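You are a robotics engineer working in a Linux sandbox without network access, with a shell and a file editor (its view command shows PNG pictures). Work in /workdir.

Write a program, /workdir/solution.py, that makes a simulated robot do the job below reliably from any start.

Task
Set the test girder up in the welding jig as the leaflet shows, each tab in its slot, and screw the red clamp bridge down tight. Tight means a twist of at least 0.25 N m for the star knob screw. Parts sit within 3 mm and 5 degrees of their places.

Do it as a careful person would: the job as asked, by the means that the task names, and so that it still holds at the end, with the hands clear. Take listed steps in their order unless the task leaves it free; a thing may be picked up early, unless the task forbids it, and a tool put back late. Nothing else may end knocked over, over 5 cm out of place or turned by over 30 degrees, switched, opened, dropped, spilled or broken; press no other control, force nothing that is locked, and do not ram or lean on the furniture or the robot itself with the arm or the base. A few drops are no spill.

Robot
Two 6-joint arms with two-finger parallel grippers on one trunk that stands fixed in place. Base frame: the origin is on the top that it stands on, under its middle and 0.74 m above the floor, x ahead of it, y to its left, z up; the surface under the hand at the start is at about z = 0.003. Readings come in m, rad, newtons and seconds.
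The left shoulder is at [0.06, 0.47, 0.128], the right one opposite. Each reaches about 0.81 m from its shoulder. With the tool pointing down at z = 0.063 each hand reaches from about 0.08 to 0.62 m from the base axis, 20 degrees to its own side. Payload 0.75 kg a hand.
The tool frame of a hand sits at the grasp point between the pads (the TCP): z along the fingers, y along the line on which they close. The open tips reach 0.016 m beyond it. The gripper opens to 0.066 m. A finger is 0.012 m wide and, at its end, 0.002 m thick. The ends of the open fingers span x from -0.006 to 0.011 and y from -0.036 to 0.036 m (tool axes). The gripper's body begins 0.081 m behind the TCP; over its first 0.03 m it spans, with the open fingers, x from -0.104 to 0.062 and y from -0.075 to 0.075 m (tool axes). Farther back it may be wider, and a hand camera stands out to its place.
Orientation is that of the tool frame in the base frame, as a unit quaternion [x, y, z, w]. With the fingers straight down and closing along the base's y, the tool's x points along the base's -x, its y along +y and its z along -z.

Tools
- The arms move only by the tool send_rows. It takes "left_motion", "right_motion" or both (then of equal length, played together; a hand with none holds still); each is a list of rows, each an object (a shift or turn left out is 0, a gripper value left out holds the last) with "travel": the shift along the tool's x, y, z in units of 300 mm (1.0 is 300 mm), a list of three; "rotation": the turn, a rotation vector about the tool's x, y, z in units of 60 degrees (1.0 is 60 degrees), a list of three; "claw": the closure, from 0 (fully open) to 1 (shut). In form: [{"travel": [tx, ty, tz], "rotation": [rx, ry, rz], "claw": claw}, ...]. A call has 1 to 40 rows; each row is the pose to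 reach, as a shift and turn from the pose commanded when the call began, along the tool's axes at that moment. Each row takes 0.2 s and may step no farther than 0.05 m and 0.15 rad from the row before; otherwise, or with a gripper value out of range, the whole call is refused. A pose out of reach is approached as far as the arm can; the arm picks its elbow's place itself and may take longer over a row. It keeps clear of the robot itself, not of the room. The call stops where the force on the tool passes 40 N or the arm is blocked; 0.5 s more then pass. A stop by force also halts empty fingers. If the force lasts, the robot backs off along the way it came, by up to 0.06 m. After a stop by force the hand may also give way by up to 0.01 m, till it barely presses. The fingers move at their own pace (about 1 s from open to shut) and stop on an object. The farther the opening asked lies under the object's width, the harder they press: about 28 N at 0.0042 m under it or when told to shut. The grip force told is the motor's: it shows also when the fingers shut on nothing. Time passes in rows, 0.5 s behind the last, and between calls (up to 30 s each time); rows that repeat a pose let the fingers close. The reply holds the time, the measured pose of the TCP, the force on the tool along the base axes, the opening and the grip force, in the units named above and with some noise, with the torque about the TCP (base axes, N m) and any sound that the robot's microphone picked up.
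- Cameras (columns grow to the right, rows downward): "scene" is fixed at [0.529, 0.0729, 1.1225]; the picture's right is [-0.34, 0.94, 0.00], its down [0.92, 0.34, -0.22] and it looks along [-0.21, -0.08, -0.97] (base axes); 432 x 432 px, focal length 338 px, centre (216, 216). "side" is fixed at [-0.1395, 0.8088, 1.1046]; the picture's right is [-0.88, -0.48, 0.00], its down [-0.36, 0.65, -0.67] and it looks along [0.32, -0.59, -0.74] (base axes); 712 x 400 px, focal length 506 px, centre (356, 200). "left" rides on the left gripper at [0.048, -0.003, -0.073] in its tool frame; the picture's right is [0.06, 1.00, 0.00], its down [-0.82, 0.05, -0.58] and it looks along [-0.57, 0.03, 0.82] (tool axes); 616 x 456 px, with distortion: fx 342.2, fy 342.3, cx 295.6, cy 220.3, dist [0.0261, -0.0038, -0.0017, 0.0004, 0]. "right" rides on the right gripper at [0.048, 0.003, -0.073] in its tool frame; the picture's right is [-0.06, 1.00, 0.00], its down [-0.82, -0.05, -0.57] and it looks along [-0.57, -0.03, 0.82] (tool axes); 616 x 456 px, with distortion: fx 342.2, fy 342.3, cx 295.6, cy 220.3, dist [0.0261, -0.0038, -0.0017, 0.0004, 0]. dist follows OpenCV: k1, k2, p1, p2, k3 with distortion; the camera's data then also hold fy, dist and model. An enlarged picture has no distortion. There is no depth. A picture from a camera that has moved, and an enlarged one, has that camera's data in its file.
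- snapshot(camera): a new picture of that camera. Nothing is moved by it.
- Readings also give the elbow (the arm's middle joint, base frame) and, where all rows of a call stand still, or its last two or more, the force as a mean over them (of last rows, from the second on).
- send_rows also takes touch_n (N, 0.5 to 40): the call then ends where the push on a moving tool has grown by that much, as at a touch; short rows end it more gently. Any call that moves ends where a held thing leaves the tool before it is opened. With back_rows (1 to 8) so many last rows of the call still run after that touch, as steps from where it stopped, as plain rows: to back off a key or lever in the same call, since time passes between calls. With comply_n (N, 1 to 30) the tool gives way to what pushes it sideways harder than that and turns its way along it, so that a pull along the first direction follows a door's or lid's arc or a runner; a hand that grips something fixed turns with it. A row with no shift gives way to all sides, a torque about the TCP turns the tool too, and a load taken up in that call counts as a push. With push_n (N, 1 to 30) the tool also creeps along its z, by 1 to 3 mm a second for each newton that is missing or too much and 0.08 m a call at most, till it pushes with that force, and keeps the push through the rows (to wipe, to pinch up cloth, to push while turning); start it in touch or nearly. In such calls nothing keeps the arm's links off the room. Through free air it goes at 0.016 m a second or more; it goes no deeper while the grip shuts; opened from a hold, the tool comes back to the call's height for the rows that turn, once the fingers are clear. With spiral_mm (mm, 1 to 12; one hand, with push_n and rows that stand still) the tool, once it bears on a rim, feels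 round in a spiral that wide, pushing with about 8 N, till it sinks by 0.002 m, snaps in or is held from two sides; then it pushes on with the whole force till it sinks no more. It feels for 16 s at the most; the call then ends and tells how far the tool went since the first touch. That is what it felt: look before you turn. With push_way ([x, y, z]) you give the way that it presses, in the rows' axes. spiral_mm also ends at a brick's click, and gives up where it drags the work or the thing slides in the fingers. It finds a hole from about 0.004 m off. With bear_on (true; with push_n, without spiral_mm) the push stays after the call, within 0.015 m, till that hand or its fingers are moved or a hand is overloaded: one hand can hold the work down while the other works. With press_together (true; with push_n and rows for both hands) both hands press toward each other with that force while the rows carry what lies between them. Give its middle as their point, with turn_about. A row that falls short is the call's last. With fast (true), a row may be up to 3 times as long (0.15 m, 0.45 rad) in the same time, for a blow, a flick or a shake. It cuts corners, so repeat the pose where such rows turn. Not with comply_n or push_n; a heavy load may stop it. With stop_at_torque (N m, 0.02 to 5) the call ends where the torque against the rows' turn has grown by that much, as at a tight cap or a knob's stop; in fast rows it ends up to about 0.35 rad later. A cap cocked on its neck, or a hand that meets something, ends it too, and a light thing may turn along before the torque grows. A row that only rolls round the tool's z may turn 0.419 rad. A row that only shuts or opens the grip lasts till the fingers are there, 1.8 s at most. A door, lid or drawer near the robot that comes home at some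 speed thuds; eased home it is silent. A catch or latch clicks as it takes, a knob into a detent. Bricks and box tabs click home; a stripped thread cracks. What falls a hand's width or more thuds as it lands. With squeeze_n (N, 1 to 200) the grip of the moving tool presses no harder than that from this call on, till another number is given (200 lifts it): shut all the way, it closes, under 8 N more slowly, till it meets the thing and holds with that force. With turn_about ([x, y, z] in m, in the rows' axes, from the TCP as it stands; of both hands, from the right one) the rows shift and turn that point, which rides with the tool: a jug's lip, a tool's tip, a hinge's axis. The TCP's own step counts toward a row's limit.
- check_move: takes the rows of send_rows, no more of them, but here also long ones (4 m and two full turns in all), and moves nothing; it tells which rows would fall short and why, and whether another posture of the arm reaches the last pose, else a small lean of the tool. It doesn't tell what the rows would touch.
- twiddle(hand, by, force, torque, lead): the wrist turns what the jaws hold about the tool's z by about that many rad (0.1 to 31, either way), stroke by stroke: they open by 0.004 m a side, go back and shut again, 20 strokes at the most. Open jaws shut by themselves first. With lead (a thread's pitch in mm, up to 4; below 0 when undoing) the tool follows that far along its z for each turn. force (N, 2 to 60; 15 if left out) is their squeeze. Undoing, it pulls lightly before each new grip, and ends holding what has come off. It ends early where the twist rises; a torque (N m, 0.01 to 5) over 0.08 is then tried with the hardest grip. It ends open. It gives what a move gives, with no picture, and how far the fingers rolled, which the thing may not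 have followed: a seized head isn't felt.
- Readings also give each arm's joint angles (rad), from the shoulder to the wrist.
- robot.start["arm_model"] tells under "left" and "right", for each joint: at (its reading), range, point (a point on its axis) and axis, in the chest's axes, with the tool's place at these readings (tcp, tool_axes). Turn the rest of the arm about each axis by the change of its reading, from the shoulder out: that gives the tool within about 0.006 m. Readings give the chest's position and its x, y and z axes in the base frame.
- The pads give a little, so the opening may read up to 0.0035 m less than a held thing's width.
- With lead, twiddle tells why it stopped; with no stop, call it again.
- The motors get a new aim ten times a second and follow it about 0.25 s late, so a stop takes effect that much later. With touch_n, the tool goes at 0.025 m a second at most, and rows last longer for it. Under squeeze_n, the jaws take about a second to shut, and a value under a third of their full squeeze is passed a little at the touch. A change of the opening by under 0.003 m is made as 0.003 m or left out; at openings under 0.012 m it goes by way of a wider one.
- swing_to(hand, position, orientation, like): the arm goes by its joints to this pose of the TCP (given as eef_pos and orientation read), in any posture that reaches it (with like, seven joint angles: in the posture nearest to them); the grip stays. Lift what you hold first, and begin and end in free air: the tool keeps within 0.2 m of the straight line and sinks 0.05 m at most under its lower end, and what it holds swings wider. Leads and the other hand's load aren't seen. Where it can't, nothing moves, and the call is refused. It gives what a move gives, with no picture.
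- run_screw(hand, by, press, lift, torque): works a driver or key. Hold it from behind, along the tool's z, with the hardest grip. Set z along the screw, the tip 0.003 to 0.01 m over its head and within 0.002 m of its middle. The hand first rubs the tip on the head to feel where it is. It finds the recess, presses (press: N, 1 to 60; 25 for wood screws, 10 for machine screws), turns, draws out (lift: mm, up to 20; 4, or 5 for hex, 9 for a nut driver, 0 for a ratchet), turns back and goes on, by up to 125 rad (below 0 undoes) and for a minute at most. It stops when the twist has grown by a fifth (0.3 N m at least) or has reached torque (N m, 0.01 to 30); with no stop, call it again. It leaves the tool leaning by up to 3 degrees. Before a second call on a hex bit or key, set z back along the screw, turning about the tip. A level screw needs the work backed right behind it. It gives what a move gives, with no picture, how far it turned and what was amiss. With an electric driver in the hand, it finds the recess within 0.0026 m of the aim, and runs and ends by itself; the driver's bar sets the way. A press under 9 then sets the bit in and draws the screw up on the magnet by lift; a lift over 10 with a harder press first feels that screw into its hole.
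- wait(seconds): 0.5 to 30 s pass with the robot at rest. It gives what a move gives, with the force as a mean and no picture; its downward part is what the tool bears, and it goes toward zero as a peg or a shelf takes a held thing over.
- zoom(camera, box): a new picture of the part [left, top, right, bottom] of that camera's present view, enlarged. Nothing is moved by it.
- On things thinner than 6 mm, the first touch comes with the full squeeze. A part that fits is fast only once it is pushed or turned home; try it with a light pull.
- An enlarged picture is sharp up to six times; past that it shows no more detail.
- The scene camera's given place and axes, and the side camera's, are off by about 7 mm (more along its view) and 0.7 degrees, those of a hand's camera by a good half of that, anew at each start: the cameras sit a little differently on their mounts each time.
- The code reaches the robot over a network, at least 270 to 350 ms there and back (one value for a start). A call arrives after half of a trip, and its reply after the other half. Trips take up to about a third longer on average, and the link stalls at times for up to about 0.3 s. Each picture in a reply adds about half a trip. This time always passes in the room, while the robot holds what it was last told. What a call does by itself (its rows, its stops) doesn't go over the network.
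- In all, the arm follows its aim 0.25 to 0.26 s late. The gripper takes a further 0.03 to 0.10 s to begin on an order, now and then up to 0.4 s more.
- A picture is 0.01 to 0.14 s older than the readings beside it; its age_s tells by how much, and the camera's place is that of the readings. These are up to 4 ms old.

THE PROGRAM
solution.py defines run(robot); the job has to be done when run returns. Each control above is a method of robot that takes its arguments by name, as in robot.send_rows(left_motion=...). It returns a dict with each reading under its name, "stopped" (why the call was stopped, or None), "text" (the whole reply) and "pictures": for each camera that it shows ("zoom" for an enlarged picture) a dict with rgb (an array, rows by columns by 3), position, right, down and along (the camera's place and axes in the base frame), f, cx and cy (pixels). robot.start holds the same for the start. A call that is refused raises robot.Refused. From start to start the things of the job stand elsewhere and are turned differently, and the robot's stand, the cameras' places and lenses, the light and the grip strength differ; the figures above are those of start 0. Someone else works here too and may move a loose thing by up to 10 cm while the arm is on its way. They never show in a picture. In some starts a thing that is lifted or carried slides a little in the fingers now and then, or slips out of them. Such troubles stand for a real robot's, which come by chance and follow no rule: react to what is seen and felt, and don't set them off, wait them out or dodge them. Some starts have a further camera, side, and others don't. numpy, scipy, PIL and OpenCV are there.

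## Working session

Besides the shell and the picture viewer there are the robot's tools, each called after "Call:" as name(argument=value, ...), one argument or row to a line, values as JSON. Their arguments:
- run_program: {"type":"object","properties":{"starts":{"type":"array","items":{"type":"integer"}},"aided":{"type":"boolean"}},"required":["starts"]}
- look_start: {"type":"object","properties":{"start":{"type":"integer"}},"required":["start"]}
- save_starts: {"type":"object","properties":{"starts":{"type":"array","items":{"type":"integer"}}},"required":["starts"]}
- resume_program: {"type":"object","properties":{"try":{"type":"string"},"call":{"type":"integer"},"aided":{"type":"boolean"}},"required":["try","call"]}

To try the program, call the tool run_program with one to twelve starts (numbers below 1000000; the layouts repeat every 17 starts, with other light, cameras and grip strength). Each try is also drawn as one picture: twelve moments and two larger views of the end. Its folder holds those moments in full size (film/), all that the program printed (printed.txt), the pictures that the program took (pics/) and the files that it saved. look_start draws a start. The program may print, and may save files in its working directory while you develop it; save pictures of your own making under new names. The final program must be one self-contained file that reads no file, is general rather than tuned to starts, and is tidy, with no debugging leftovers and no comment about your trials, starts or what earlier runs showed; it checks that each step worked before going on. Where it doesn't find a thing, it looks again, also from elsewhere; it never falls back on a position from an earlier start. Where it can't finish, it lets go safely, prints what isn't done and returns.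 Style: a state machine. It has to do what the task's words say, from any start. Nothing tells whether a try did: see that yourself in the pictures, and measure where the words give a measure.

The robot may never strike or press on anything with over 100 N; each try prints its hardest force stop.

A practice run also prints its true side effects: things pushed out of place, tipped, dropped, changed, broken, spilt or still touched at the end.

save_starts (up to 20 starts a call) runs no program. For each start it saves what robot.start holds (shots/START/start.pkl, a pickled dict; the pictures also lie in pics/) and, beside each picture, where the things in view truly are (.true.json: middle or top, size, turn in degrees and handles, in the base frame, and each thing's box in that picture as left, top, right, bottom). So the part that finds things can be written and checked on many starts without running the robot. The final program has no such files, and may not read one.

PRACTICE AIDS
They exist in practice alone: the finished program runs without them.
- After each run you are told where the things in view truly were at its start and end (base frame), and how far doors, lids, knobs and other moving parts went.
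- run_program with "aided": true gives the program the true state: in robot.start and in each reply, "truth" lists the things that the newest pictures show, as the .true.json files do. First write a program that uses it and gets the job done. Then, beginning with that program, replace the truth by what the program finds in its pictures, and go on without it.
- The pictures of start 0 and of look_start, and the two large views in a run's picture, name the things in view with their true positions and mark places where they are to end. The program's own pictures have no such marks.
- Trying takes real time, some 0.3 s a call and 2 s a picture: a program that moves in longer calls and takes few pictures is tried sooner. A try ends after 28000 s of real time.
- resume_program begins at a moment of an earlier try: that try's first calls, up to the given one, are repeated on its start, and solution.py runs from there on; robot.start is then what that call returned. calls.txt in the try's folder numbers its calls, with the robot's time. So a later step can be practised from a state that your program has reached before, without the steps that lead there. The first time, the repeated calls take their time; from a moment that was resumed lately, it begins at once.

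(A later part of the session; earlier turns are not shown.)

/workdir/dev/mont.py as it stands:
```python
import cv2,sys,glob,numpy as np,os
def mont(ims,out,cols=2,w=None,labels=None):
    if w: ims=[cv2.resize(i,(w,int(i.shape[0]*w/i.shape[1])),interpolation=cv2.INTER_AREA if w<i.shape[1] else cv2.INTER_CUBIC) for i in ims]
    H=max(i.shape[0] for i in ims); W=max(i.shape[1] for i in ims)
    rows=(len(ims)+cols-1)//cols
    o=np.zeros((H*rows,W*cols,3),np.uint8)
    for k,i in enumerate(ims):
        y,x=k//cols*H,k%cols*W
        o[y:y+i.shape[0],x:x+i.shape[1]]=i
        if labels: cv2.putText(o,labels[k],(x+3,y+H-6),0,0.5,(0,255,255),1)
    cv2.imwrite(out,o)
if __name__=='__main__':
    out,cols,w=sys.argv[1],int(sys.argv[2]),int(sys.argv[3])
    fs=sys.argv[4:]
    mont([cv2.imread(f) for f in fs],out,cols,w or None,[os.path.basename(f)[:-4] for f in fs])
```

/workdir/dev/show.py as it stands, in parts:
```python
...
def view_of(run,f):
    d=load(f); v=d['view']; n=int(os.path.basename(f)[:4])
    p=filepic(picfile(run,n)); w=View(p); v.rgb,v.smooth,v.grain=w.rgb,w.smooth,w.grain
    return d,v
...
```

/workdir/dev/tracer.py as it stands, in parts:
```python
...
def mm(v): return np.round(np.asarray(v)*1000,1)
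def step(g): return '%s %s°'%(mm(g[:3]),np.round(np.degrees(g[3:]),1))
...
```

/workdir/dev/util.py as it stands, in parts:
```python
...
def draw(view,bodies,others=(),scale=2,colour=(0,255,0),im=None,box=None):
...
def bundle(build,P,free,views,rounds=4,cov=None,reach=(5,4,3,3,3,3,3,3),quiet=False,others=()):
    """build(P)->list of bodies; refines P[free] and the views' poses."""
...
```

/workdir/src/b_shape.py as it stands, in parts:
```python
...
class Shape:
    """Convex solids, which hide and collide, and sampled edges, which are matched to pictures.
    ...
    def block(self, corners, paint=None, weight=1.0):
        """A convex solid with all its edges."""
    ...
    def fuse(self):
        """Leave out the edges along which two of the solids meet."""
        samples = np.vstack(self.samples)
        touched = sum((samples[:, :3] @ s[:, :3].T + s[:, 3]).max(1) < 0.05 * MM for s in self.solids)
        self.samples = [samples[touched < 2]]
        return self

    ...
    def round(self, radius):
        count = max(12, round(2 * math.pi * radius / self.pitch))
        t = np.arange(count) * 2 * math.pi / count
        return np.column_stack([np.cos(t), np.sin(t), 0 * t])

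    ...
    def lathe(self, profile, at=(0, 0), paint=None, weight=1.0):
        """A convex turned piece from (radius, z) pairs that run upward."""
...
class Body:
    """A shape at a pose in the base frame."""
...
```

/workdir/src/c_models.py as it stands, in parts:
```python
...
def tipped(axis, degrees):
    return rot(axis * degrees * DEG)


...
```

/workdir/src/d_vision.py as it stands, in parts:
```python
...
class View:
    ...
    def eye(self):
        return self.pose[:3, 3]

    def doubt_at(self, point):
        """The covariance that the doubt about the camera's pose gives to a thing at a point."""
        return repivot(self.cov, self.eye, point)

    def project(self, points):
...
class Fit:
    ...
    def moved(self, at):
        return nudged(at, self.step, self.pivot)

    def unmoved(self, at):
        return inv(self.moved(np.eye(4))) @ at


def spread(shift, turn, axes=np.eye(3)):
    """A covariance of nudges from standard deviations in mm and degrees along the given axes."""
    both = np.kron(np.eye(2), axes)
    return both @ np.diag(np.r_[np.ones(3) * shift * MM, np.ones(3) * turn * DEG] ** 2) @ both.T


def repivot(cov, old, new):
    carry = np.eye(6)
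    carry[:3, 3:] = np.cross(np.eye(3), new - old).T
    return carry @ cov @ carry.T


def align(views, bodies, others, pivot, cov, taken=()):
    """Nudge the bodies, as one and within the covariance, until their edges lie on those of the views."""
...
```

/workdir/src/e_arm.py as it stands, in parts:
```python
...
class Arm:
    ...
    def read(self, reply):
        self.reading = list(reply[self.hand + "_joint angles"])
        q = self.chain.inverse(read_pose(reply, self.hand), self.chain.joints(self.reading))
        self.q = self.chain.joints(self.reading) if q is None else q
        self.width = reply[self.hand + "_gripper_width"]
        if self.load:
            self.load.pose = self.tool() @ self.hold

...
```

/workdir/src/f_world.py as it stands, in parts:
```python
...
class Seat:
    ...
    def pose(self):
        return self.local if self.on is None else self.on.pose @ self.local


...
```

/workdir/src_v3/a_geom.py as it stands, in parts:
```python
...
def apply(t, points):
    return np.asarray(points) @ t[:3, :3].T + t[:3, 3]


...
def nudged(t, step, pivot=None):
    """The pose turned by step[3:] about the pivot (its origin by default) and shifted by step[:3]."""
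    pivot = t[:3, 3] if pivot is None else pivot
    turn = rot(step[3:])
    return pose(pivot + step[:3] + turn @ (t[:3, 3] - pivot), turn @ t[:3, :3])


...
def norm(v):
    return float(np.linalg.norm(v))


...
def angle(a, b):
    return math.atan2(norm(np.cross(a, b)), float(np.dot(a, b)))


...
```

View /tmp/s.png

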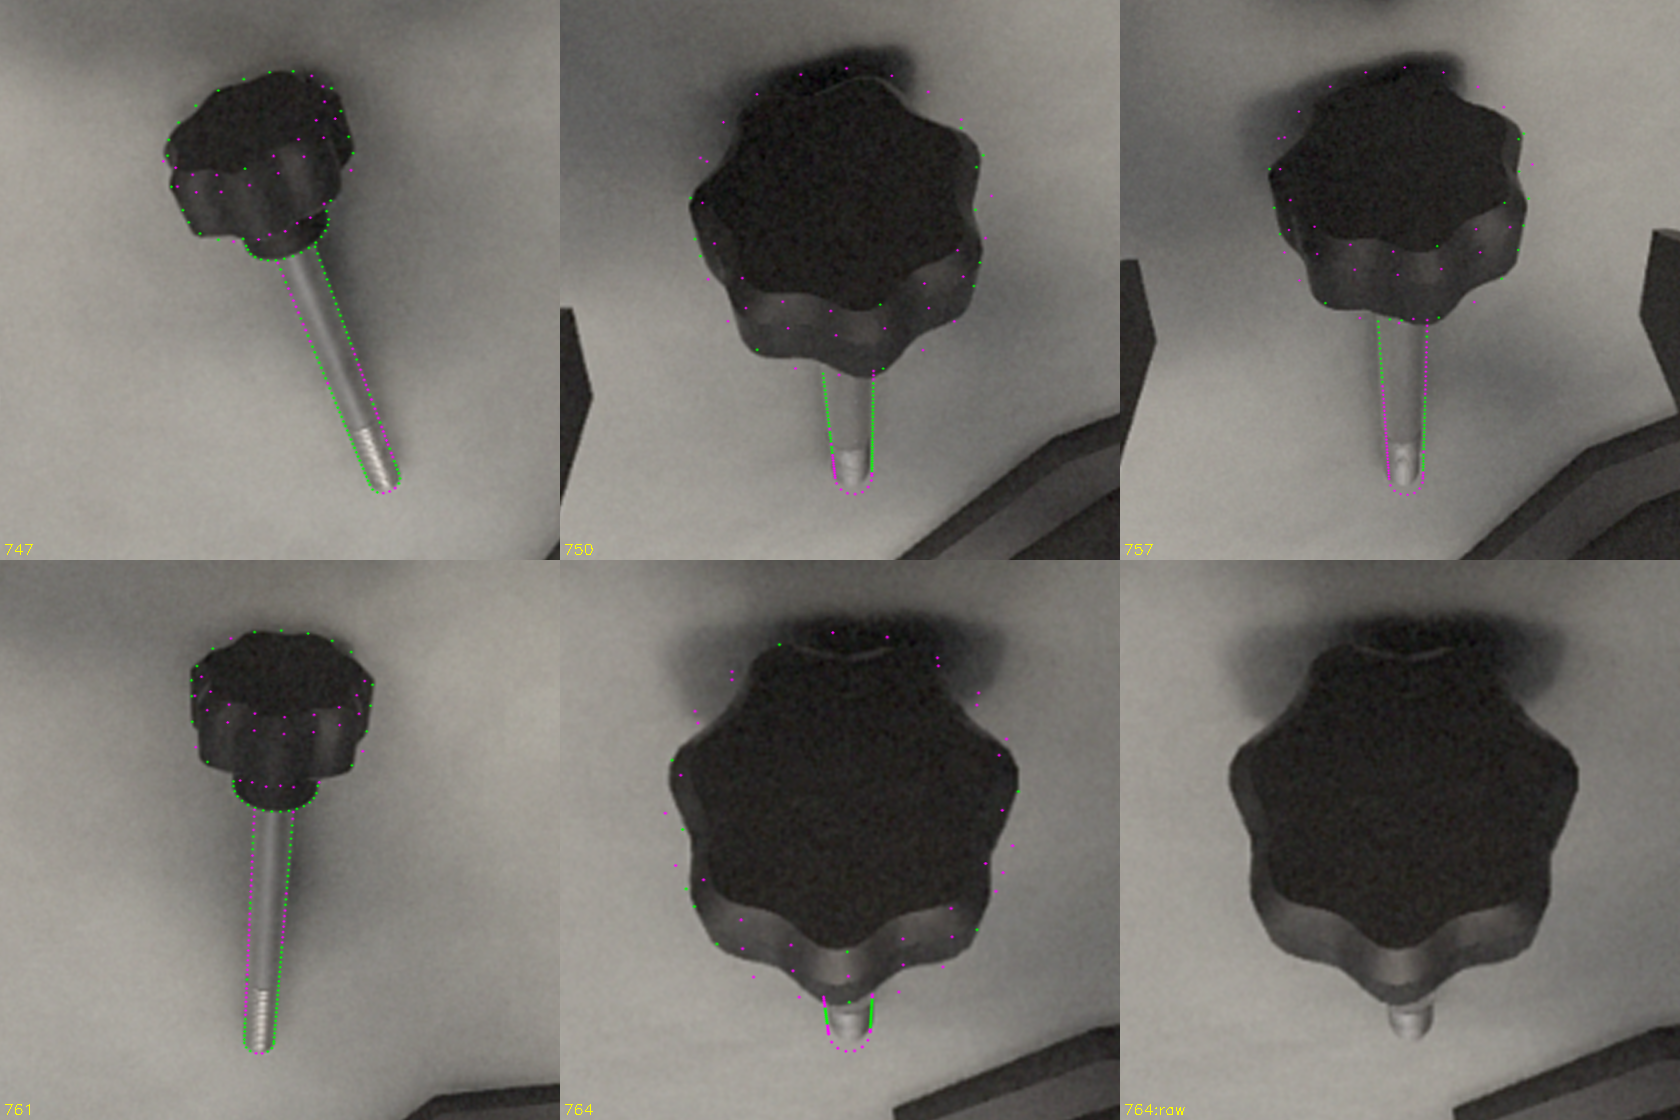

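```bash
cd /workdir; cat dev/util.py; cat > dev/starfit.py <<'E'
from show import *
from util import bundle
P=dict(rv=17.2,rs=19.6,ws=2.0,rt=20.0,z0=12.,z1=13.5,z2=25.5,z3=28.,c0=18.,c3=17.6,hub=10.,sh=4.75,L=96.,tip=1.)
def screw(P):
    g=type('g',(),P); s=Shape(BLACK,2)
    s.lathe([(g.sh-g.tip,-g.L),(g.sh,-g.L+g.tip),(g.sh,0)],paint=PLAIN,weight=0.8)
    s.lathe([(g.hub,0),(g.hub,g.z0)])
    for k in range(7):
        pts=[]
        for z,cap in((g.z0,g.c0),(g.z1,99),(g.z2,99),(g.z3,g.c3)):
            for r,a in((g.rv,math.pi/7),(g.rs,g.ws/g.rs)):
                for sg in(-1,1): pts.append(rot(Z*(2*math.pi*k/7+sg*a))@(min(r,cap),0,z))
            if cap==99: pts.append(rot(Z*(2*math.pi*k/7))@(g.rt,0,z))
        s.block(pts+[(0,0,g.z0),(0,0,g.z3)])
    s.fuse()
    s.planes=np.vstack(s.solids); s.samples=np.vstack(s.samples); s.starts=np.cumsum([0]+[len(x) for x in s.solids[:-1]]); s.hull=np.vstack(s.corners)
    s.middle=(s.hull.min(0)+s.hull.max(0))/2; s.half=np.ptp(s.hull,axis=0)/2; s.radius=np.linalg.norm(s.hull-s.middle,axis=1).max()
    return s
V=[]
S=screw(P)
for run,ns in(('017_start58',(745,748,752,755,764,785)),('018_start58',(747,750,754,757,761,764))):
    for n in ns:
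        f=sorted(glob.glob(f'/workdir/runs/{run}/fit/{n:04d}_track_screw.pkl'))[-1]; d,v=view_of(run,f); b=d['bodies'][0]
        best=None
        for sp in range(0,51,10):
            p=b.pose@pose(turn=tipped(Z,sp)); c=apply(p,(0,0,.02))
            fit=align([v],[Body(S,p)],[],c,spread(3,3)+np.outer(*[np.r_[0,0,0,p[:3,2]*0.1]]*2))
            if not best or fit.merit>best[0].merit: best=fit,fit.moved(p)
        print(run,n,'%.2f %.0f'%(best[0].support,best[0].amount),mm(apply(best[1],(0,0,.02))),np.degrees(np.arctan2(best[1][2,1],best[1][2,0])).round()%(360/7))
        T=inv(best[1]); v.pose=T@v.pose
        for x in v.blind: x.pose=T@x.pose
        v.parts=[]; V.append(v)
pickle.dump(V,open('/tmp/starV.pkl','wb'))
E
cd dev; python starfit.py
```

```text
import sys,pickle,glob,json; sys.path[:0]=['/workdir/src','/workdir/dev']
from d_vision import *
from mont import mont
np.set_printoptions(precision=2,suppress=True,linewidth=170)
def draw(view,bodies,others=(),scale=2,colour=(0,255,0),im=None,box=None):
    if im is None: im=cv2.resize(np.clip(view.rgb[:,:,::-1],0,255).astype(np.uint8),None,fx=scale,fy=scale,interpolation=cv2.INTER_CUBIC)
    e=Edges([view],bodies,others)
    if len(e.points):
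        e.search(3); b,_=e.match(np.zeros(len(e.points)),1.2)
        for p,q in zip(e.pixels,b):
            c=tuple(int(round(x*16)) for x in (p+0.5)*scale-0.5)
            cv2.circle(im,c,14,colour if q>0.35 else (255,0,255),-1,cv2.LINE_AA,4)
    return im
def rectify(view,T,xs,ys,res=8):
    gx,gy=np.meshgrid(np.arange(xs[0],xs[1],1/res),np.arange(ys[0],ys[1],1/res))
    px=view.project(apply(T,np.stack([gx,gy,0*gx],-1)*MM)).astype(np.float32)
    return cv2.remap(view.rgb,px[...,0],px[...,1],cv2.INTER_CUBIC)
def snaps(run):
    return [(tag,h,r0,r['pictures'][h if tag=='snap' else 'zoom']) for tag,h,r0,r in pickle.load(open(f'/workdir/runs/{run}/log.pkl','rb')) if tag in('snap','zoom')]
from scipy.spatial import cKDTree
def bundle(build,P,free,views,rounds=4,cov=None,reach=(5,4,3,3,3,3,3,3),quiet=False,others=()):
    """build(P)->list of bodies; refines P[free] and the views' poses."""
    cov=spread(5,2) if cov is None else cov
    for it in range(rounds):
        B=build(P); Bs=[build({**P,k:P[k]+0.01}) for k in free]
        H=np.eye(len(free))/4.0; g=np.zeros(len(free)); keep=[]
        for v in views:
            e=Edges([v],B+getattr(v,"parts",[]),others)
            if len(e.points)<10: continue
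            e.search(reach[it]); borne,target=e.match(np.zeros(len(e.points)),reach[it]/2.5)
            A=np.zeros((len(e.points),len(free)))
            for j,B2 in enumerate(Bs):
                pts=np.vstack([apply(b.pose,b.shape.outline(apply(inv(b.pose),v.eye))[:,:3]) for b in B2])
                d,i=cKDTree(pts).query(e.points); A[:,j]=np.where(d<1e-4,((pts[i]-e.points)*e.pull).sum(1)/0.01,0)
            piv=e.points.mean(0); S=e.slopes(piv); w=e.weight*borne/0.5
            Hc=np.linalg.inv(repivot(cov,v.eye,piv) )+S.T@(S*w[:,None]); Hci=np.linalg.inv(Hc); Hx=S.T@(A*w[:,None]); gc=S.T@(w*target)
            H+=A.T@(A*w[:,None])-Hx.T@Hci@Hx; g+=A.T@(w*target)-Hx.T@Hci@gc
            keep.append((v,piv,Hci,Hx,gc,(e.weight@borne)/e.weight.sum()))
        dp=np.linalg.solve(H,g) if free else g
        for k,d in zip(free,dp): P[k]+=d
        for v,piv,Hci,Hx,gc,_ in keep:
            v.pose=inv(nudged(np.eye(4),Hci@(gc-Hx@dp),piv))@v.pose
    sd=np.sqrt(np.diag(np.linalg.inv(H))) if free else []
    if not quiet: print(' '.join('%s=%.2f(%.2f)'%(k,P[k],s) for k,s in zip(free,sd))); print('support',np.array([k[-1] for k in keep]))
    return P
def grid(im,xs,ys,res,step=10):
    im=np.clip(im[:,:,::-1],0,255).astype(np.uint8).copy()
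    for x in range(int(np.ceil(xs[0]/step))*step,int(xs[1]),step):
        u=int((x-xs[0])*res); cv2.line(im,(u,0),(u,8),(0,0,255),1)
        if x%(2*step)==0: cv2.putText(im,str(x),(u-10,20),0,0.35,(0,0,255),1)
        for y in range(int(np.ceil(ys[0]/step))*step,int(ys[1]),step): cv2.circle(im,(u,int((y-ys[0])*res)),1,(0,0,255),-1)
    for y in range(int(np.ceil(ys[0]/step))*step,int(ys[1]),step):
        if y%(2*step)==0: cv2.putText(im,str(y),(0,int((y-ys[0])*res)+4),0,0.35,(0,0,255),1)
    return im
def filepic(f):
    p=json.load(open(f[:-4]+'.json')); p['rgb']=cv2.imread(f)[:,:,::-1]; return p
def fingers0(view,T,w):
    out=[]
    for sg in(1,-1):
        s=Shape(); s.solid([(x,sg*(w*500+y),16) for x in(-7,7) for y in(-1,3)]+[(x,sg*(w*500+y),-30) for x in(-14,14) for y in(0,32)]+[(x,sg*(w*500+y),-75) for x in(-22,22) for y in(0,40)])
        out.append(Body(s.done(),view.pose@inv(view.given)@T))
    return out
def grav(c,q):
    T,p,a=c.frames(q); out=np.zeros(6)
    for m,pt,n in((0.8,(p[1]+p[2])/2,2),(0.7,(p[2]+p[3])/2,3),(0.9,p[4]+T[:3,2]*0.09,6)):
        out[:n]+=(np.cross(pt-p[:n],-Z*9.8*m)*a[:n]).sum(1)
    return out
_d=pickle.load(open('/workdir/shots/3/start.pkl','rb'))
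C3={h:Chain(_d['arm_model'][h],np.array(_d['chest position'])) for h in HANDS}
def view3(h,r,p):
    """start 3 picture with the offline calibration"""
    x=pickle.load(open('/workdir/dev/kin3.pkl','rb')); v=View(p); c=C3[h]; T=read_pose(r,h); q=c.inverse(T); M=inv(T)@v.given
    o=x[4+26*(h=='right'):][:26]
    T=nudged(c.forward(q+o[:6]*DEG+o[12:18]*grav(c,q)*DEG),np.r_[o[18:21]*MM,o[21:23]*DEG,0],c.shoulder)
    v.tool=T; v.mount=nudged(M,np.r_[o[6:9]*MM,o[9:12]*DEG]); v.pose=T@v.mount; v.w=r[h+'_gripper_width']
    v.blind=[]
    for b in fingers0(v,np.eye(4),v.w): v.blind.append(Body(b.shape,T))
    return v
017_start58 745 0.58 45 [ 169.4 -227.5   15.6] 1.7142857142857082
017_start58 748 0.52 43 [ 167.7 -227.8   19.5] 4.714285714285708
017_start58 752 0.66 53 [ 168.4 -227.2   16.1] 7.714285714285708
017_start58 755 0.61 51 [ 168.2 -227.3   17.3] 11.714285714285708
017_start58 764 0.47 46 [ 168.  -226.1   40.6] 0.7142857142857082
017_start58 785 0.56 52 [318.6  57.9 229.4] 21.14285714285714
018_start58 747 0.57 42 [ 166.9 -227.4   15.1] 5.714285714285708
018_start58 750 0.52 43 [ 167.9 -228.    19.6] 5.714285714285708
018_start58 754 0.57 42 [ 166.8 -227.3   15. ] 5.714285714285708
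018_start58 757 0.52 43 [ 167.9 -228.3   18.9] 4.714285714285708
018_start58 761 0.51 42 [ 167.1 -228.4   15.8] 3.714285714285708
018_start58 764 0.60 43 [ 167.5 -228.1   19.8] 4.714285714285708
```

```bash
cd /workdir/dev; python - <<'E'
src=open('starfit.py').read().split("V=[]")[0]; exec(src)
from util import draw,mont
V=[]
for run,ns in(('017_start58',(745,748,752,755)),('018_start58',(747,750,754,757,761,764))):
    for n in ns:
        f=sorted(glob.glob(f'/workdir/runs/{run}/fit/{n:04d}_track_screw.pkl'))[-1]; d,v=view_of(run,f); v.parts=[]; V.append(v); b=d['bodies'][0]
S=screw(P); best=None
for sp in range(0,51,10):
    p=b.pose@pose(turn=tipped(Z,sp)); c=apply(p,(0,0,.02))
    fit=align(V[-2:],[Body(S,p)],[],c,spread(2,2)+np.outer(*[np.r_[0,0,0,p[:3,2]*0.1]]*2))
    if not best or fit.merit>best[0].merit: best=fit,fit.moved(p)
T0=best[1]
for v in V:
    fit=align([v],[Body(S,T0)],[],apply(T0,(0,0,.02)),v.doubt_at(apply(T0,(0,0,.02)))*0+repivot(spread(1.2,0.35),v.eye,apply(T0,(0,0,.02)))); v.pose=fit.unmoved(v.pose); print('%.2f'%fit.support,mm(fit.step[:3]),end=' | ')
P.update(px=0.,py=0.,pz=0.,ax=0.,ay=0.,az=0.)
build=lambda P:[Body(screw(P),nudged(T0,np.r_[P['px']*MM,P['py']*MM,P['pz']*MM,P['ax']*DEG,P['ay']*DEG,P['az']*DEG]))]
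print()
bundle(build,P,[k for k in P if k not in('z0',)],V,rounds=7,cov=spread(0.8,0.25),reach=(6,5,4,4,3,3,3))
B=build(P)[0]; print(mm(apply(B.pose,(0,0,.02))),B.bottom,np.degrees(angle(B.pose[:3,2],Z)),np.degrees(np.arctan2(B.pose[2,1],B.pose[2,0]))%(360/7))
ims=[]
for v in [V[i] for i in(1,3,4,5,7,9)]:
    v.rgb=np.clip(v.rgb/255,0,1)**0.6*255; im=draw(v,[B],[],3); px=v.project(apply(B.pose,B.shape.hull))*3; px=np.clip(px,0,(im.shape[1],im.shape[0])); c=(px.min(0)+px.max(0))/2; h=min(np.ptp(px,axis=0).max()*0.55+10,im.shape[0]/2); c=np.clip(c,h,(im.shape[1]-h,im.shape[0]-h))
    ims.append(cv2.resize(im[int(c[1]-h):int(c[1]+h),int(c[0]-h):int(c[0]+h)],(520,520),interpolation=cv2.INTER_AREA))
mont(ims,'/tmp/s.png',3,None,list('abcdef'))
E
```

```text
0.56 [ 1.3  0.8 -1.6] | 0.53 [ 0.   0.1 -0.2] | 0.64 [ 0.7  0.6 -1.6] | 0.53 [ 0.5  0.9 -0.4] | 0.55 [-0.   0.5 -2.3] | 0.53 [ 0.  -0.3 -0.2] | 0.55 [-0.1  0.6 -2.4] | 0.52 [ 0.2 -0.4 -0.8] | 0.50 [-0.2 -0.1 -1.9] | 0.59 [-0.2 -0.2 -0.1] | 
rv=16.87(0.10) rs=19.95(0.11) ws=2.75(0.14) rt=20.58(0.11) z1=13.92(0.16) z2=24.95(0.19) z3=26.98(0.16) c0=18.30(0.19) c3=18.40(0.20) hub=10.20(0.09) sh=4.96(0.05) L=99.18(0.74) tip=-0.12(0.22) px=-1.08(0.45) py=-0.82(0.41) pz=-2.91(0.64) ax=0.29(0.20) ay=-0.62(0.22) az=-0.02(0.09)
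support [0.56 0.6  0.66 0.64 0.6  0.62 0.61 0.6  0.56 0.68]
[ 166.7 -228.7   17.1] -0.00598980218077369 81.23041770666178 4.786671643652838
```

View /tmp/s.png

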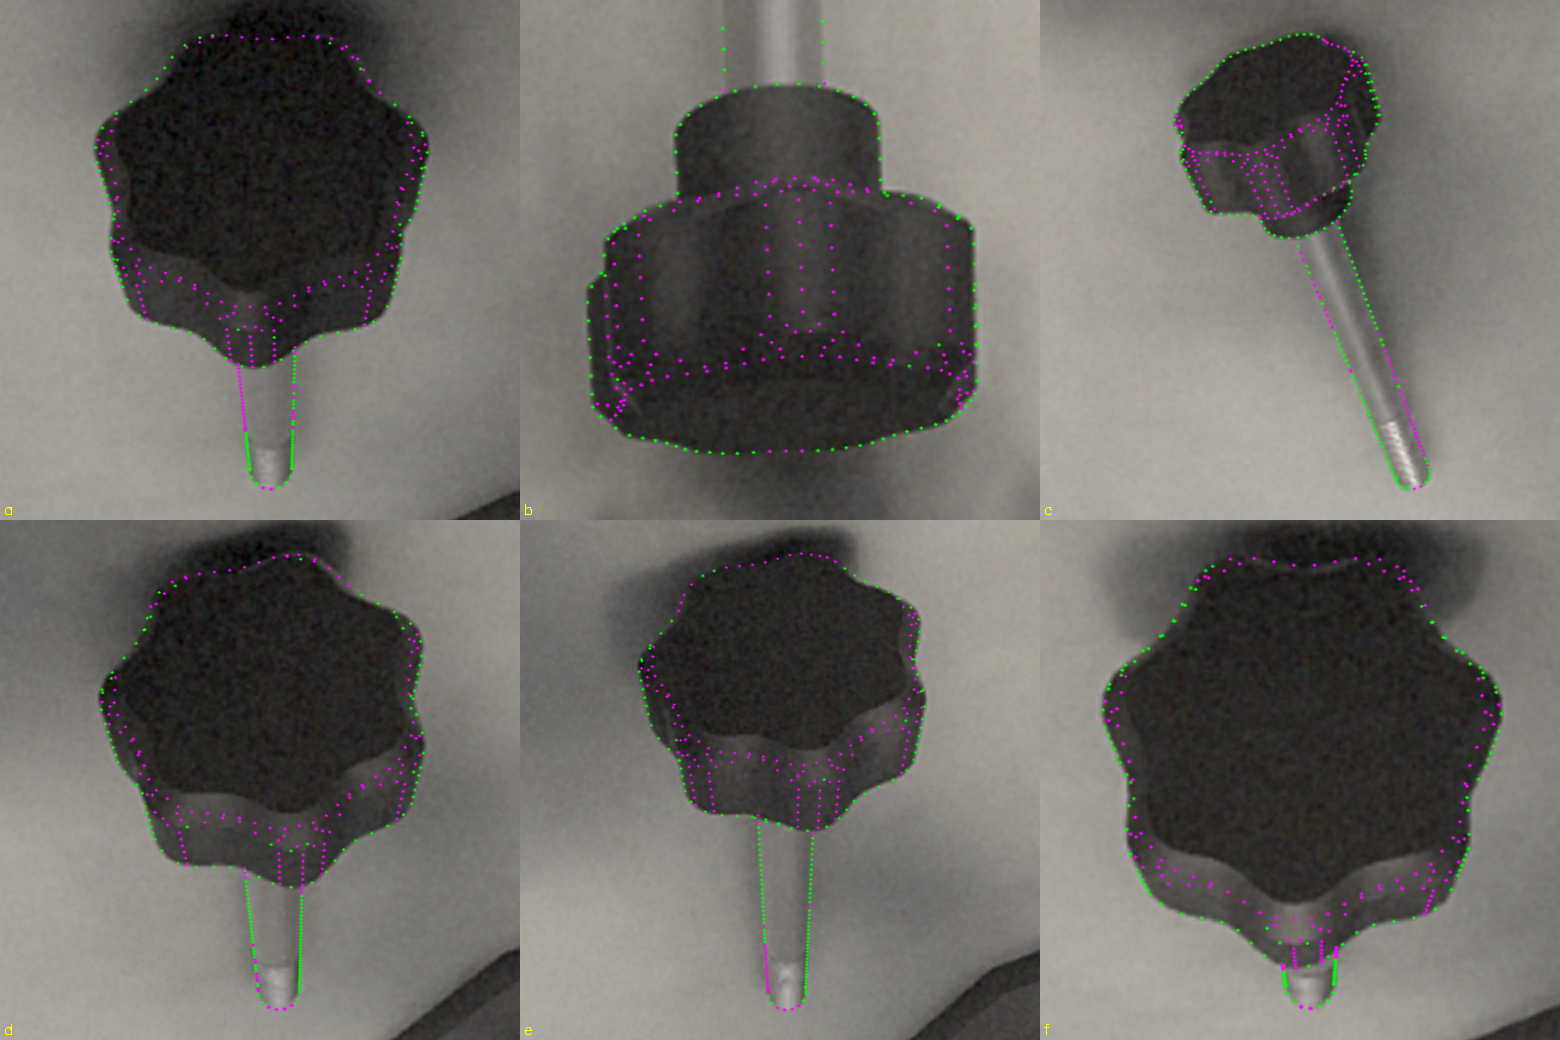

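```bash
cd /workdir/dev; python - <<'E'
src=open('starfit.py').read().split("V=[]")[0]
src=src.replace("(min(r,cap),0,z)","(r*cap,0,z)").replace("(g.z1,99),(g.z2,99)","(g.z1,1),(g.z2,1)").replace("if cap==99: pts.append(rot(Z*(2*math.pi*k/7))@(g.rt,0,z))","pts.append(rot(Z*(2*math.pi*k/7))@(g.rt*cap,0,z))")
exec(src); P.update(rv=16.55,rs=19.5,ws=2.7,rt=20.1,z1=13.6,z2=24.8,z3=27.5,c0=0.9,c3=0.87,sh=4.85,tip=0.8)
from util import draw,mont
V=[]; S=screw(P)
for run,ns in(('017_start58',(745,748,752,755,764,768,773,784,785,790,795)),('018_start58',(747,750,754,757,761,764))):
    for n in ns:
        f=sorted(glob.glob(f'/workdir/runs/{run}/fit/{n:04d}_track_screw.pkl'))[-1]; d,v=view_of(run,f); b=d['bodies'][0]
        best=None
        for sp in range(0,51,10):
            p=b.pose@pose(turn=tipped(Z,sp)); c=apply(p,(0,0,.02))
            fit=align([v],[Body(S,p)],[],c,spread(3,2)+np.outer(*[np.r_[0,0,0,p[:3,2]*0.1]]*2))
            if not best or fit.merit>best[0].merit: best=fit,fit.moved(p)
        T=inv(best[1]); v.pose=T@v.pose
        for x in v.blind: x.pose=T@x.pose
        v.parts=[]; V.append(v)
build=lambda P:[Body(screw(P),np.eye(4))]
bundle(build,P,[k for k in P if k not in('hub',)],V,rounds=8,cov=spread(5,2),reach=(6,5,4,4,3,3,3,3))
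B=build(P)[0]; ims=[]
for v in [V[i] for i in(3,7,8,10,14,16)]:
    v.rgb=np.clip(v.rgb/255,0,1)**0.6*255; im=draw(v,[B],[],3); px=v.project(apply(B.pose,B.shape.hull))*3; px=np.clip(px,0,(im.shape[1],im.shape[0])); c=(px.min(0)+px.max(0))/2; h=min(np.ptp(px,axis=0).max()*0.55+10,im.shape[0]/2); c=np.clip(c,h,(im.shape[1]-h,im.shape[0]-h))
    ims.append(cv2.resize(im[int(c[1]-h):int(c[1]+h),int(c[0]-h):int(c[0]+h)],(520,520),interpolation=cv2.INTER_AREA))
mont(ims,'/tmp/s.png',3,None,list('abcdef'))
E
```

```text
rv=17.26(0.09) rs=19.63(0.08) ws=2.30(0.13) rt=20.04(0.09) z0=11.34(0.08) z1=13.27(0.11) z2=24.00(0.16) z3=26.73(0.11) c0=0.87(2.00) c3=0.89(0.03) sh=4.85(0.03) L=100.63(0.79) tip=3.51(1.03)
support [0.59 0.64 0.69 0.65 0.53 0.55 0.57 0.35 0.6  0.54 0.7  0.62 0.64 0.62 0.64 0.58 0.68]
```

View /tmp/s.png

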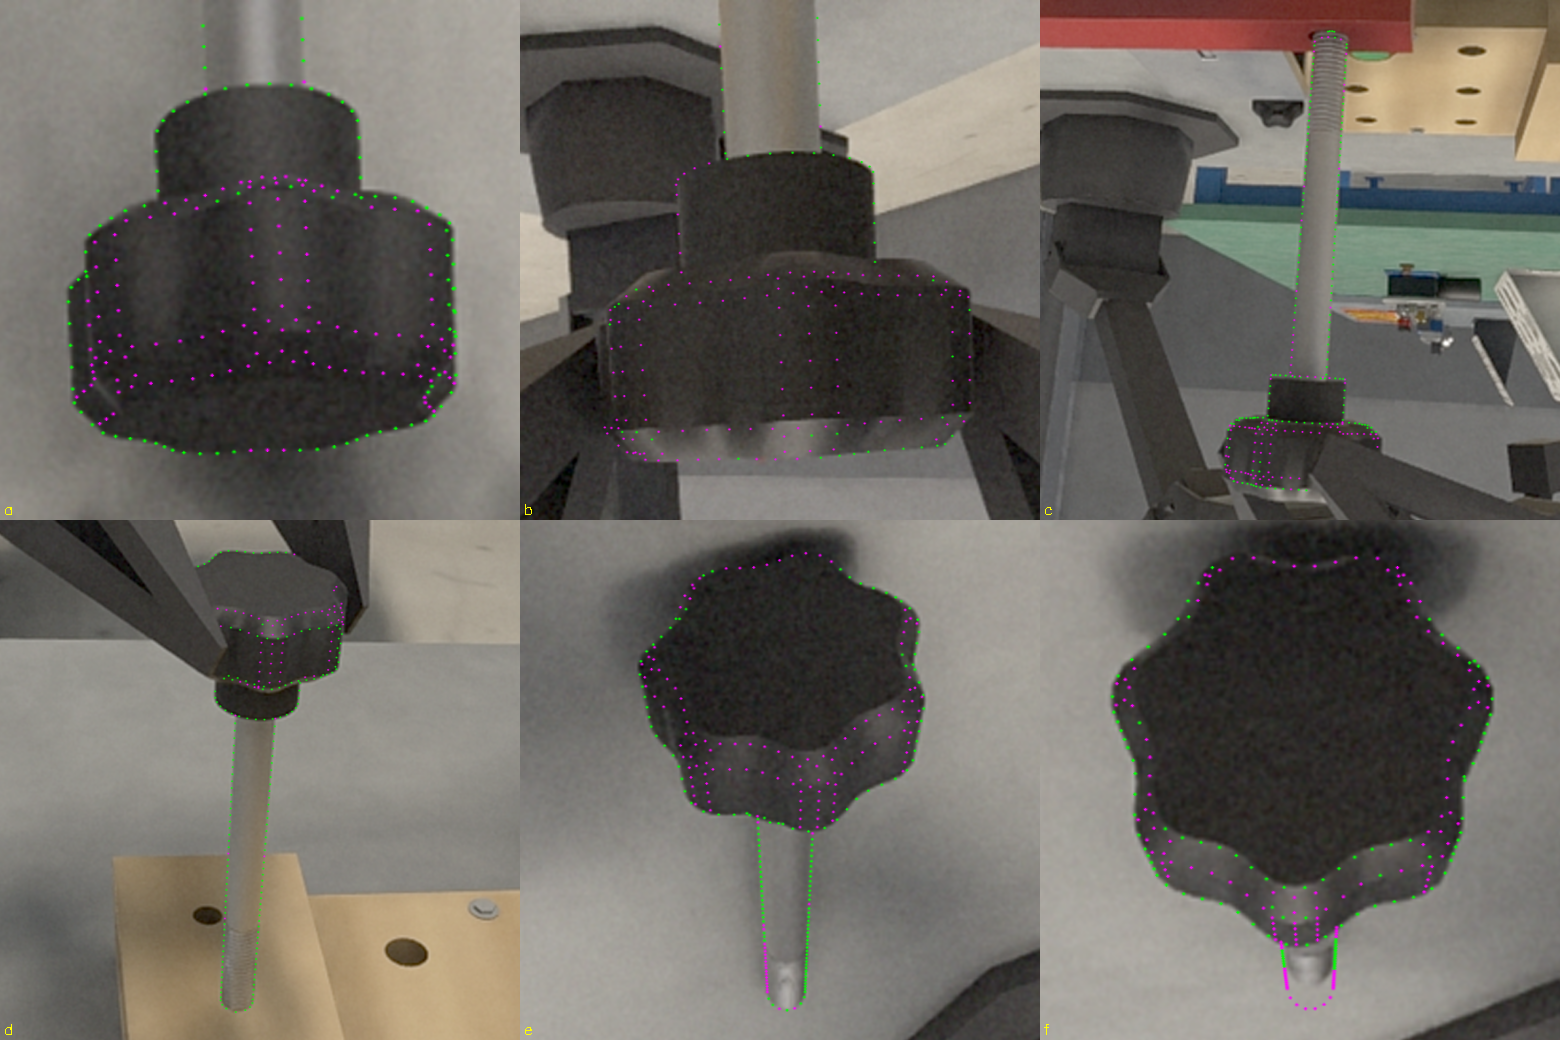

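```bash
cd /workdir/dev; python - <<'E'
src=open('starfit.py').read().split("V=[]")[0]
src=src.replace("(min(r,cap),0,z)","(r*cap,0,z)").replace("(g.z1,99),(g.z2,99)","(g.z1,1),(g.z2,1)").replace("if cap==99: pts.append(rot(Z*(2*math.pi*k/7))@(g.rt,0,z))","pts.append(rot(Z*(2*math.pi*k/7))@(g.rt*cap,0,z))")
exec(src); P.update(rv=17.2,rs=19.6,ws=2.3,rt=20.05,z0=11.3,z1=13.3,z2=24,z3=26.7,c0=0.87,c3=0.89,sh=4.85,tip=0.9)
for n in (785,781,790,795):
  f=sorted(glob.glob(f'/workdir/runs/017_start58/fit/{n:04d}_track_screw.pkl'))[-1]; d,v=view_of('017_start58',f); b=d['bodies'][0]
  jig=[o for o in d['others'] if o.name=='jig'][0]
  for L in (95,96,97,98,99,100):
    P['L']=L; S=screw(P); best=None
    for sp in range(0,51,10):
        p=b.pose@pose(turn=tipped(Z,sp)); c=apply(p,(0,0,.02))
        fit=align([v],[Body(S,p)],[],c,spread(4,1)+np.outer(*[np.r_[0,0,0,p[:3,2]*0.1]]*2))
        if not best or fit.merit>best[0].merit: best=fit,fit.moved(p)
    T=inv(jig.pose)@best[1]; print(n,L,'%.0f'%best[0].merit,mm(apply(T,(0,0,-L*MM))),mm(T[:3,3]),end=' | ')
  print(mm(apply(inv(jig.pose),v.eye)))
E
```

```text
785 95 38 [51.  -1.6 83.9] [ 50.4  -3.  178.9] | 785 96 40 [50.7 -3.7 83. ] [ 50.1  -4.6 179. ] | 785 97 42 [50.1 -7.3 81.6] [ 50.   -5.5 178.6] | 785 98 40 [49.8 -9.6 80.5] [ 49.6  -7.7 178.5] | 785 99 39 [ 49.5 -11.7  79.7] [ 49.5  -8.5 178.6] | 785 100 39 [50.5 -5.2 78.7] [ 50.1  -4.4 178.7] | [ 86.  230.9 174.3]
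781 95 34 [49.2 -6.1 90.7] [ 49.3  -4.6 185.7] | 781 96 37 [49.4 -4.8 89.6] [ 49.5  -3.7 185.6] | 781 97 38 [49.1 -6.4 88.8] [ 49.3  -5.  185.8] | 781 98 39 [48.9 -8.3 88. ] [ 49.   -6.5 186. ] | 781 99 37 [ 48.6 -10.   87.2] [ 48.8  -7.8 186.2] | 781 100 38 [49.2 -6.3 85.8] [ 49.3  -4.9 185.8] | [ 86.  231.  174.4]
790 95 19 [ 51.2  -1.4 104.3] [ 50.6  -1.8 199.3] | 790 96 22 [ 50.9  -3.  103.6] [ 50.4  -3.2 199.6] | 790 97 23 [ 50.6  -5.  102.9] [ 50.2  -4.6 199.9] | 790 98 23 [ 50.4  -6.7 102.2] [ 50.   -5.8 200.2] | 790 99 23 [ 50.1  -8.5 101.5] [ 49.8  -7.3 200.5] | 790 100 23 [ 49.8 -10.1 100.9] [ 49.6  -8.8 200.8] | [ 85.9 230.8 174.2]
795 95 50 [ 174.  -326.3   42.9] [ 174.7 -328.1  137.8] | 795 96 51 [ 173.8 -327.5   41.6] [ 174.6 -328.8  137.5] | 795 97 50 [ 173.6 -328.8   40.3] [ 174.5 -329.4  137.3] | 795 98 51 [ 173.4 -330.    39. ] [ 174.4 -330.   137. ] | 795 99 49 [ 173.2 -331.2   37.8] [ 174.3 -330.5  136.8] | 795 100 49 [ 173.  -332.3   36.6] [ 174.2 -331.   136.5] | [219.7 -72.9 277.2]
```

```bash
cd /workdir; ls; wc -l src/*.py dev/*; ls runs | tail -20
```

```text
dev
pics
runs
shots
solution.py
src
src_v1
src_v2
src_v3
start0
     166 src/a_geom.py
     205 src/b_shape.py
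     273 src/c_models.py
     458 src/d_vision.py
     332 src/e_arm.py
     331 src/f_world.py
     325 src/g_plan.py
     199 src/h_crew.py
     384 src/i_job.py
      60 dev/D16.pkl
      47 dev/P1.pkl
       2 dev/P2.pkl
       6 dev/V2.pkl
       3 dev/V3.pkl
       0 dev/__pycache__
    7251 dev/a.png
    7069 dev/b.png
      24 dev/bench.py
      28 dev/bench2.py
      33 dev/blockfit.py
   12777 dev/c.png
     929 dev/cal6.pkl
     894 dev/cal6b.pkl
       7 dev/ed.py
      18 dev/fric.py
      31 dev/fric2.py
       1 dev/fx17.pkl
       2 dev/fx18.pkl
       1 dev/fx19.pkl
       0 dev/fx20.pkl
       0 dev/fx21.pkl
       1 dev/fx22.pkl
       2 dev/fx23.pkl
       0 dev/fx24.pkl
       0 dev/fx25.pkl
       1 dev/fx26.pkl
       0 dev/fx27.pkl
       1 dev/fx28.pkl
       1 dev/fx29.pkl
       1 dev/fx30.pkl
       1 dev/fx31.pkl
       0 dev/fx32.pkl
    9692 dev/im17.png
    9414 dev/im18.png
    8588 dev/im19.png
    8861 dev/im20.png
    9228 dev/im21.png
    9154 dev/im22.png
   10261 dev/im23.png
   10137 dev/im24.png
    9884 dev/im25.png
    9224 dev/im26.png
    9959 dev/im27.png
    7965 dev/im28.png
    9879 dev/im29.png
    9718 dev/im30.png
   10357 dev/im31.png
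    8709 dev/im32.png
       1 dev/kin3.pkl
       3 dev/lg.sh
    3946 dev/m1.png
    7413 dev/m2.png
      57 dev/mini.py
      15 dev/mont.py
       4 dev/o1.txt
       6 dev/o2.txt
      29 dev/pairs.py
      17 dev/parts.py
      29 dev/plan_test.py
      77 dev/pm.py
       3 dev/pt17.pkl
       6 dev/pt18.pkl
       6 dev/pt19.pkl
       2 dev/pt20.pkl
       4 dev/pt21.pkl
       6 dev/pt22.pkl
       5 dev/pt23.pkl
       3 dev/pt24.pkl
       6 dev/pt25.pkl
       5 dev/pt26.pkl
      12 dev/pt27.pkl
       3 dev/pt28.pkl
       9 dev/pt29.pkl
      11 dev/pt30.pkl
       8 dev/pt31.pkl
       5 dev/pt32.pkl
      48 dev/rackfit.py
      16 dev/rackfit2.py
      17 dev/refs.py
      30 dev/scene.py
      27 dev/show.py
       8 dev/sol.sh
      33 dev/starfit.py
      25 dev/t1.py
      18 dev/t10.py
       6 dev/t11.py
      23 dev/t12.py
       9 dev/t13.py
      15 dev/t14.py
      59 dev/t15.py
      27 dev/t16.py
      17 dev/t17.py
       8 dev/t18.py
      13 dev/t19.py
      14 dev/t2.py
      19 dev/t20.py
      25 dev/t21.py
      18 dev/t22.py
      13 dev/t23.py
       9 dev/t24.py
      26 dev/t25.py
      10 dev/t26.py
      11 dev/t27.py
      18 dev/t28.py
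      11 dev/t29.py
      14 dev/t3.py
      12 dev/t4.py
      12 dev/t40.py
       8 dev/t41.py
      42 dev/t5.py
      23 dev/t6.py
      31 dev/t7.py
      29 dev/t8.py
      11 dev/t9.py
     175 dev/tracer.py
      78 dev/util.py
      30 dev/why.py
  195623 total
010_start27
010_start28
010_start29
010_start30
010_start31
010_start32
011_start19
012_start19
013_start19
014_start19
015_start36
015_start39
015_start41
015_start47
016_start36
017_start53
017_start56
017_start58
017_start64
018_start58wc: dev/__pycache__: Is a directory
```

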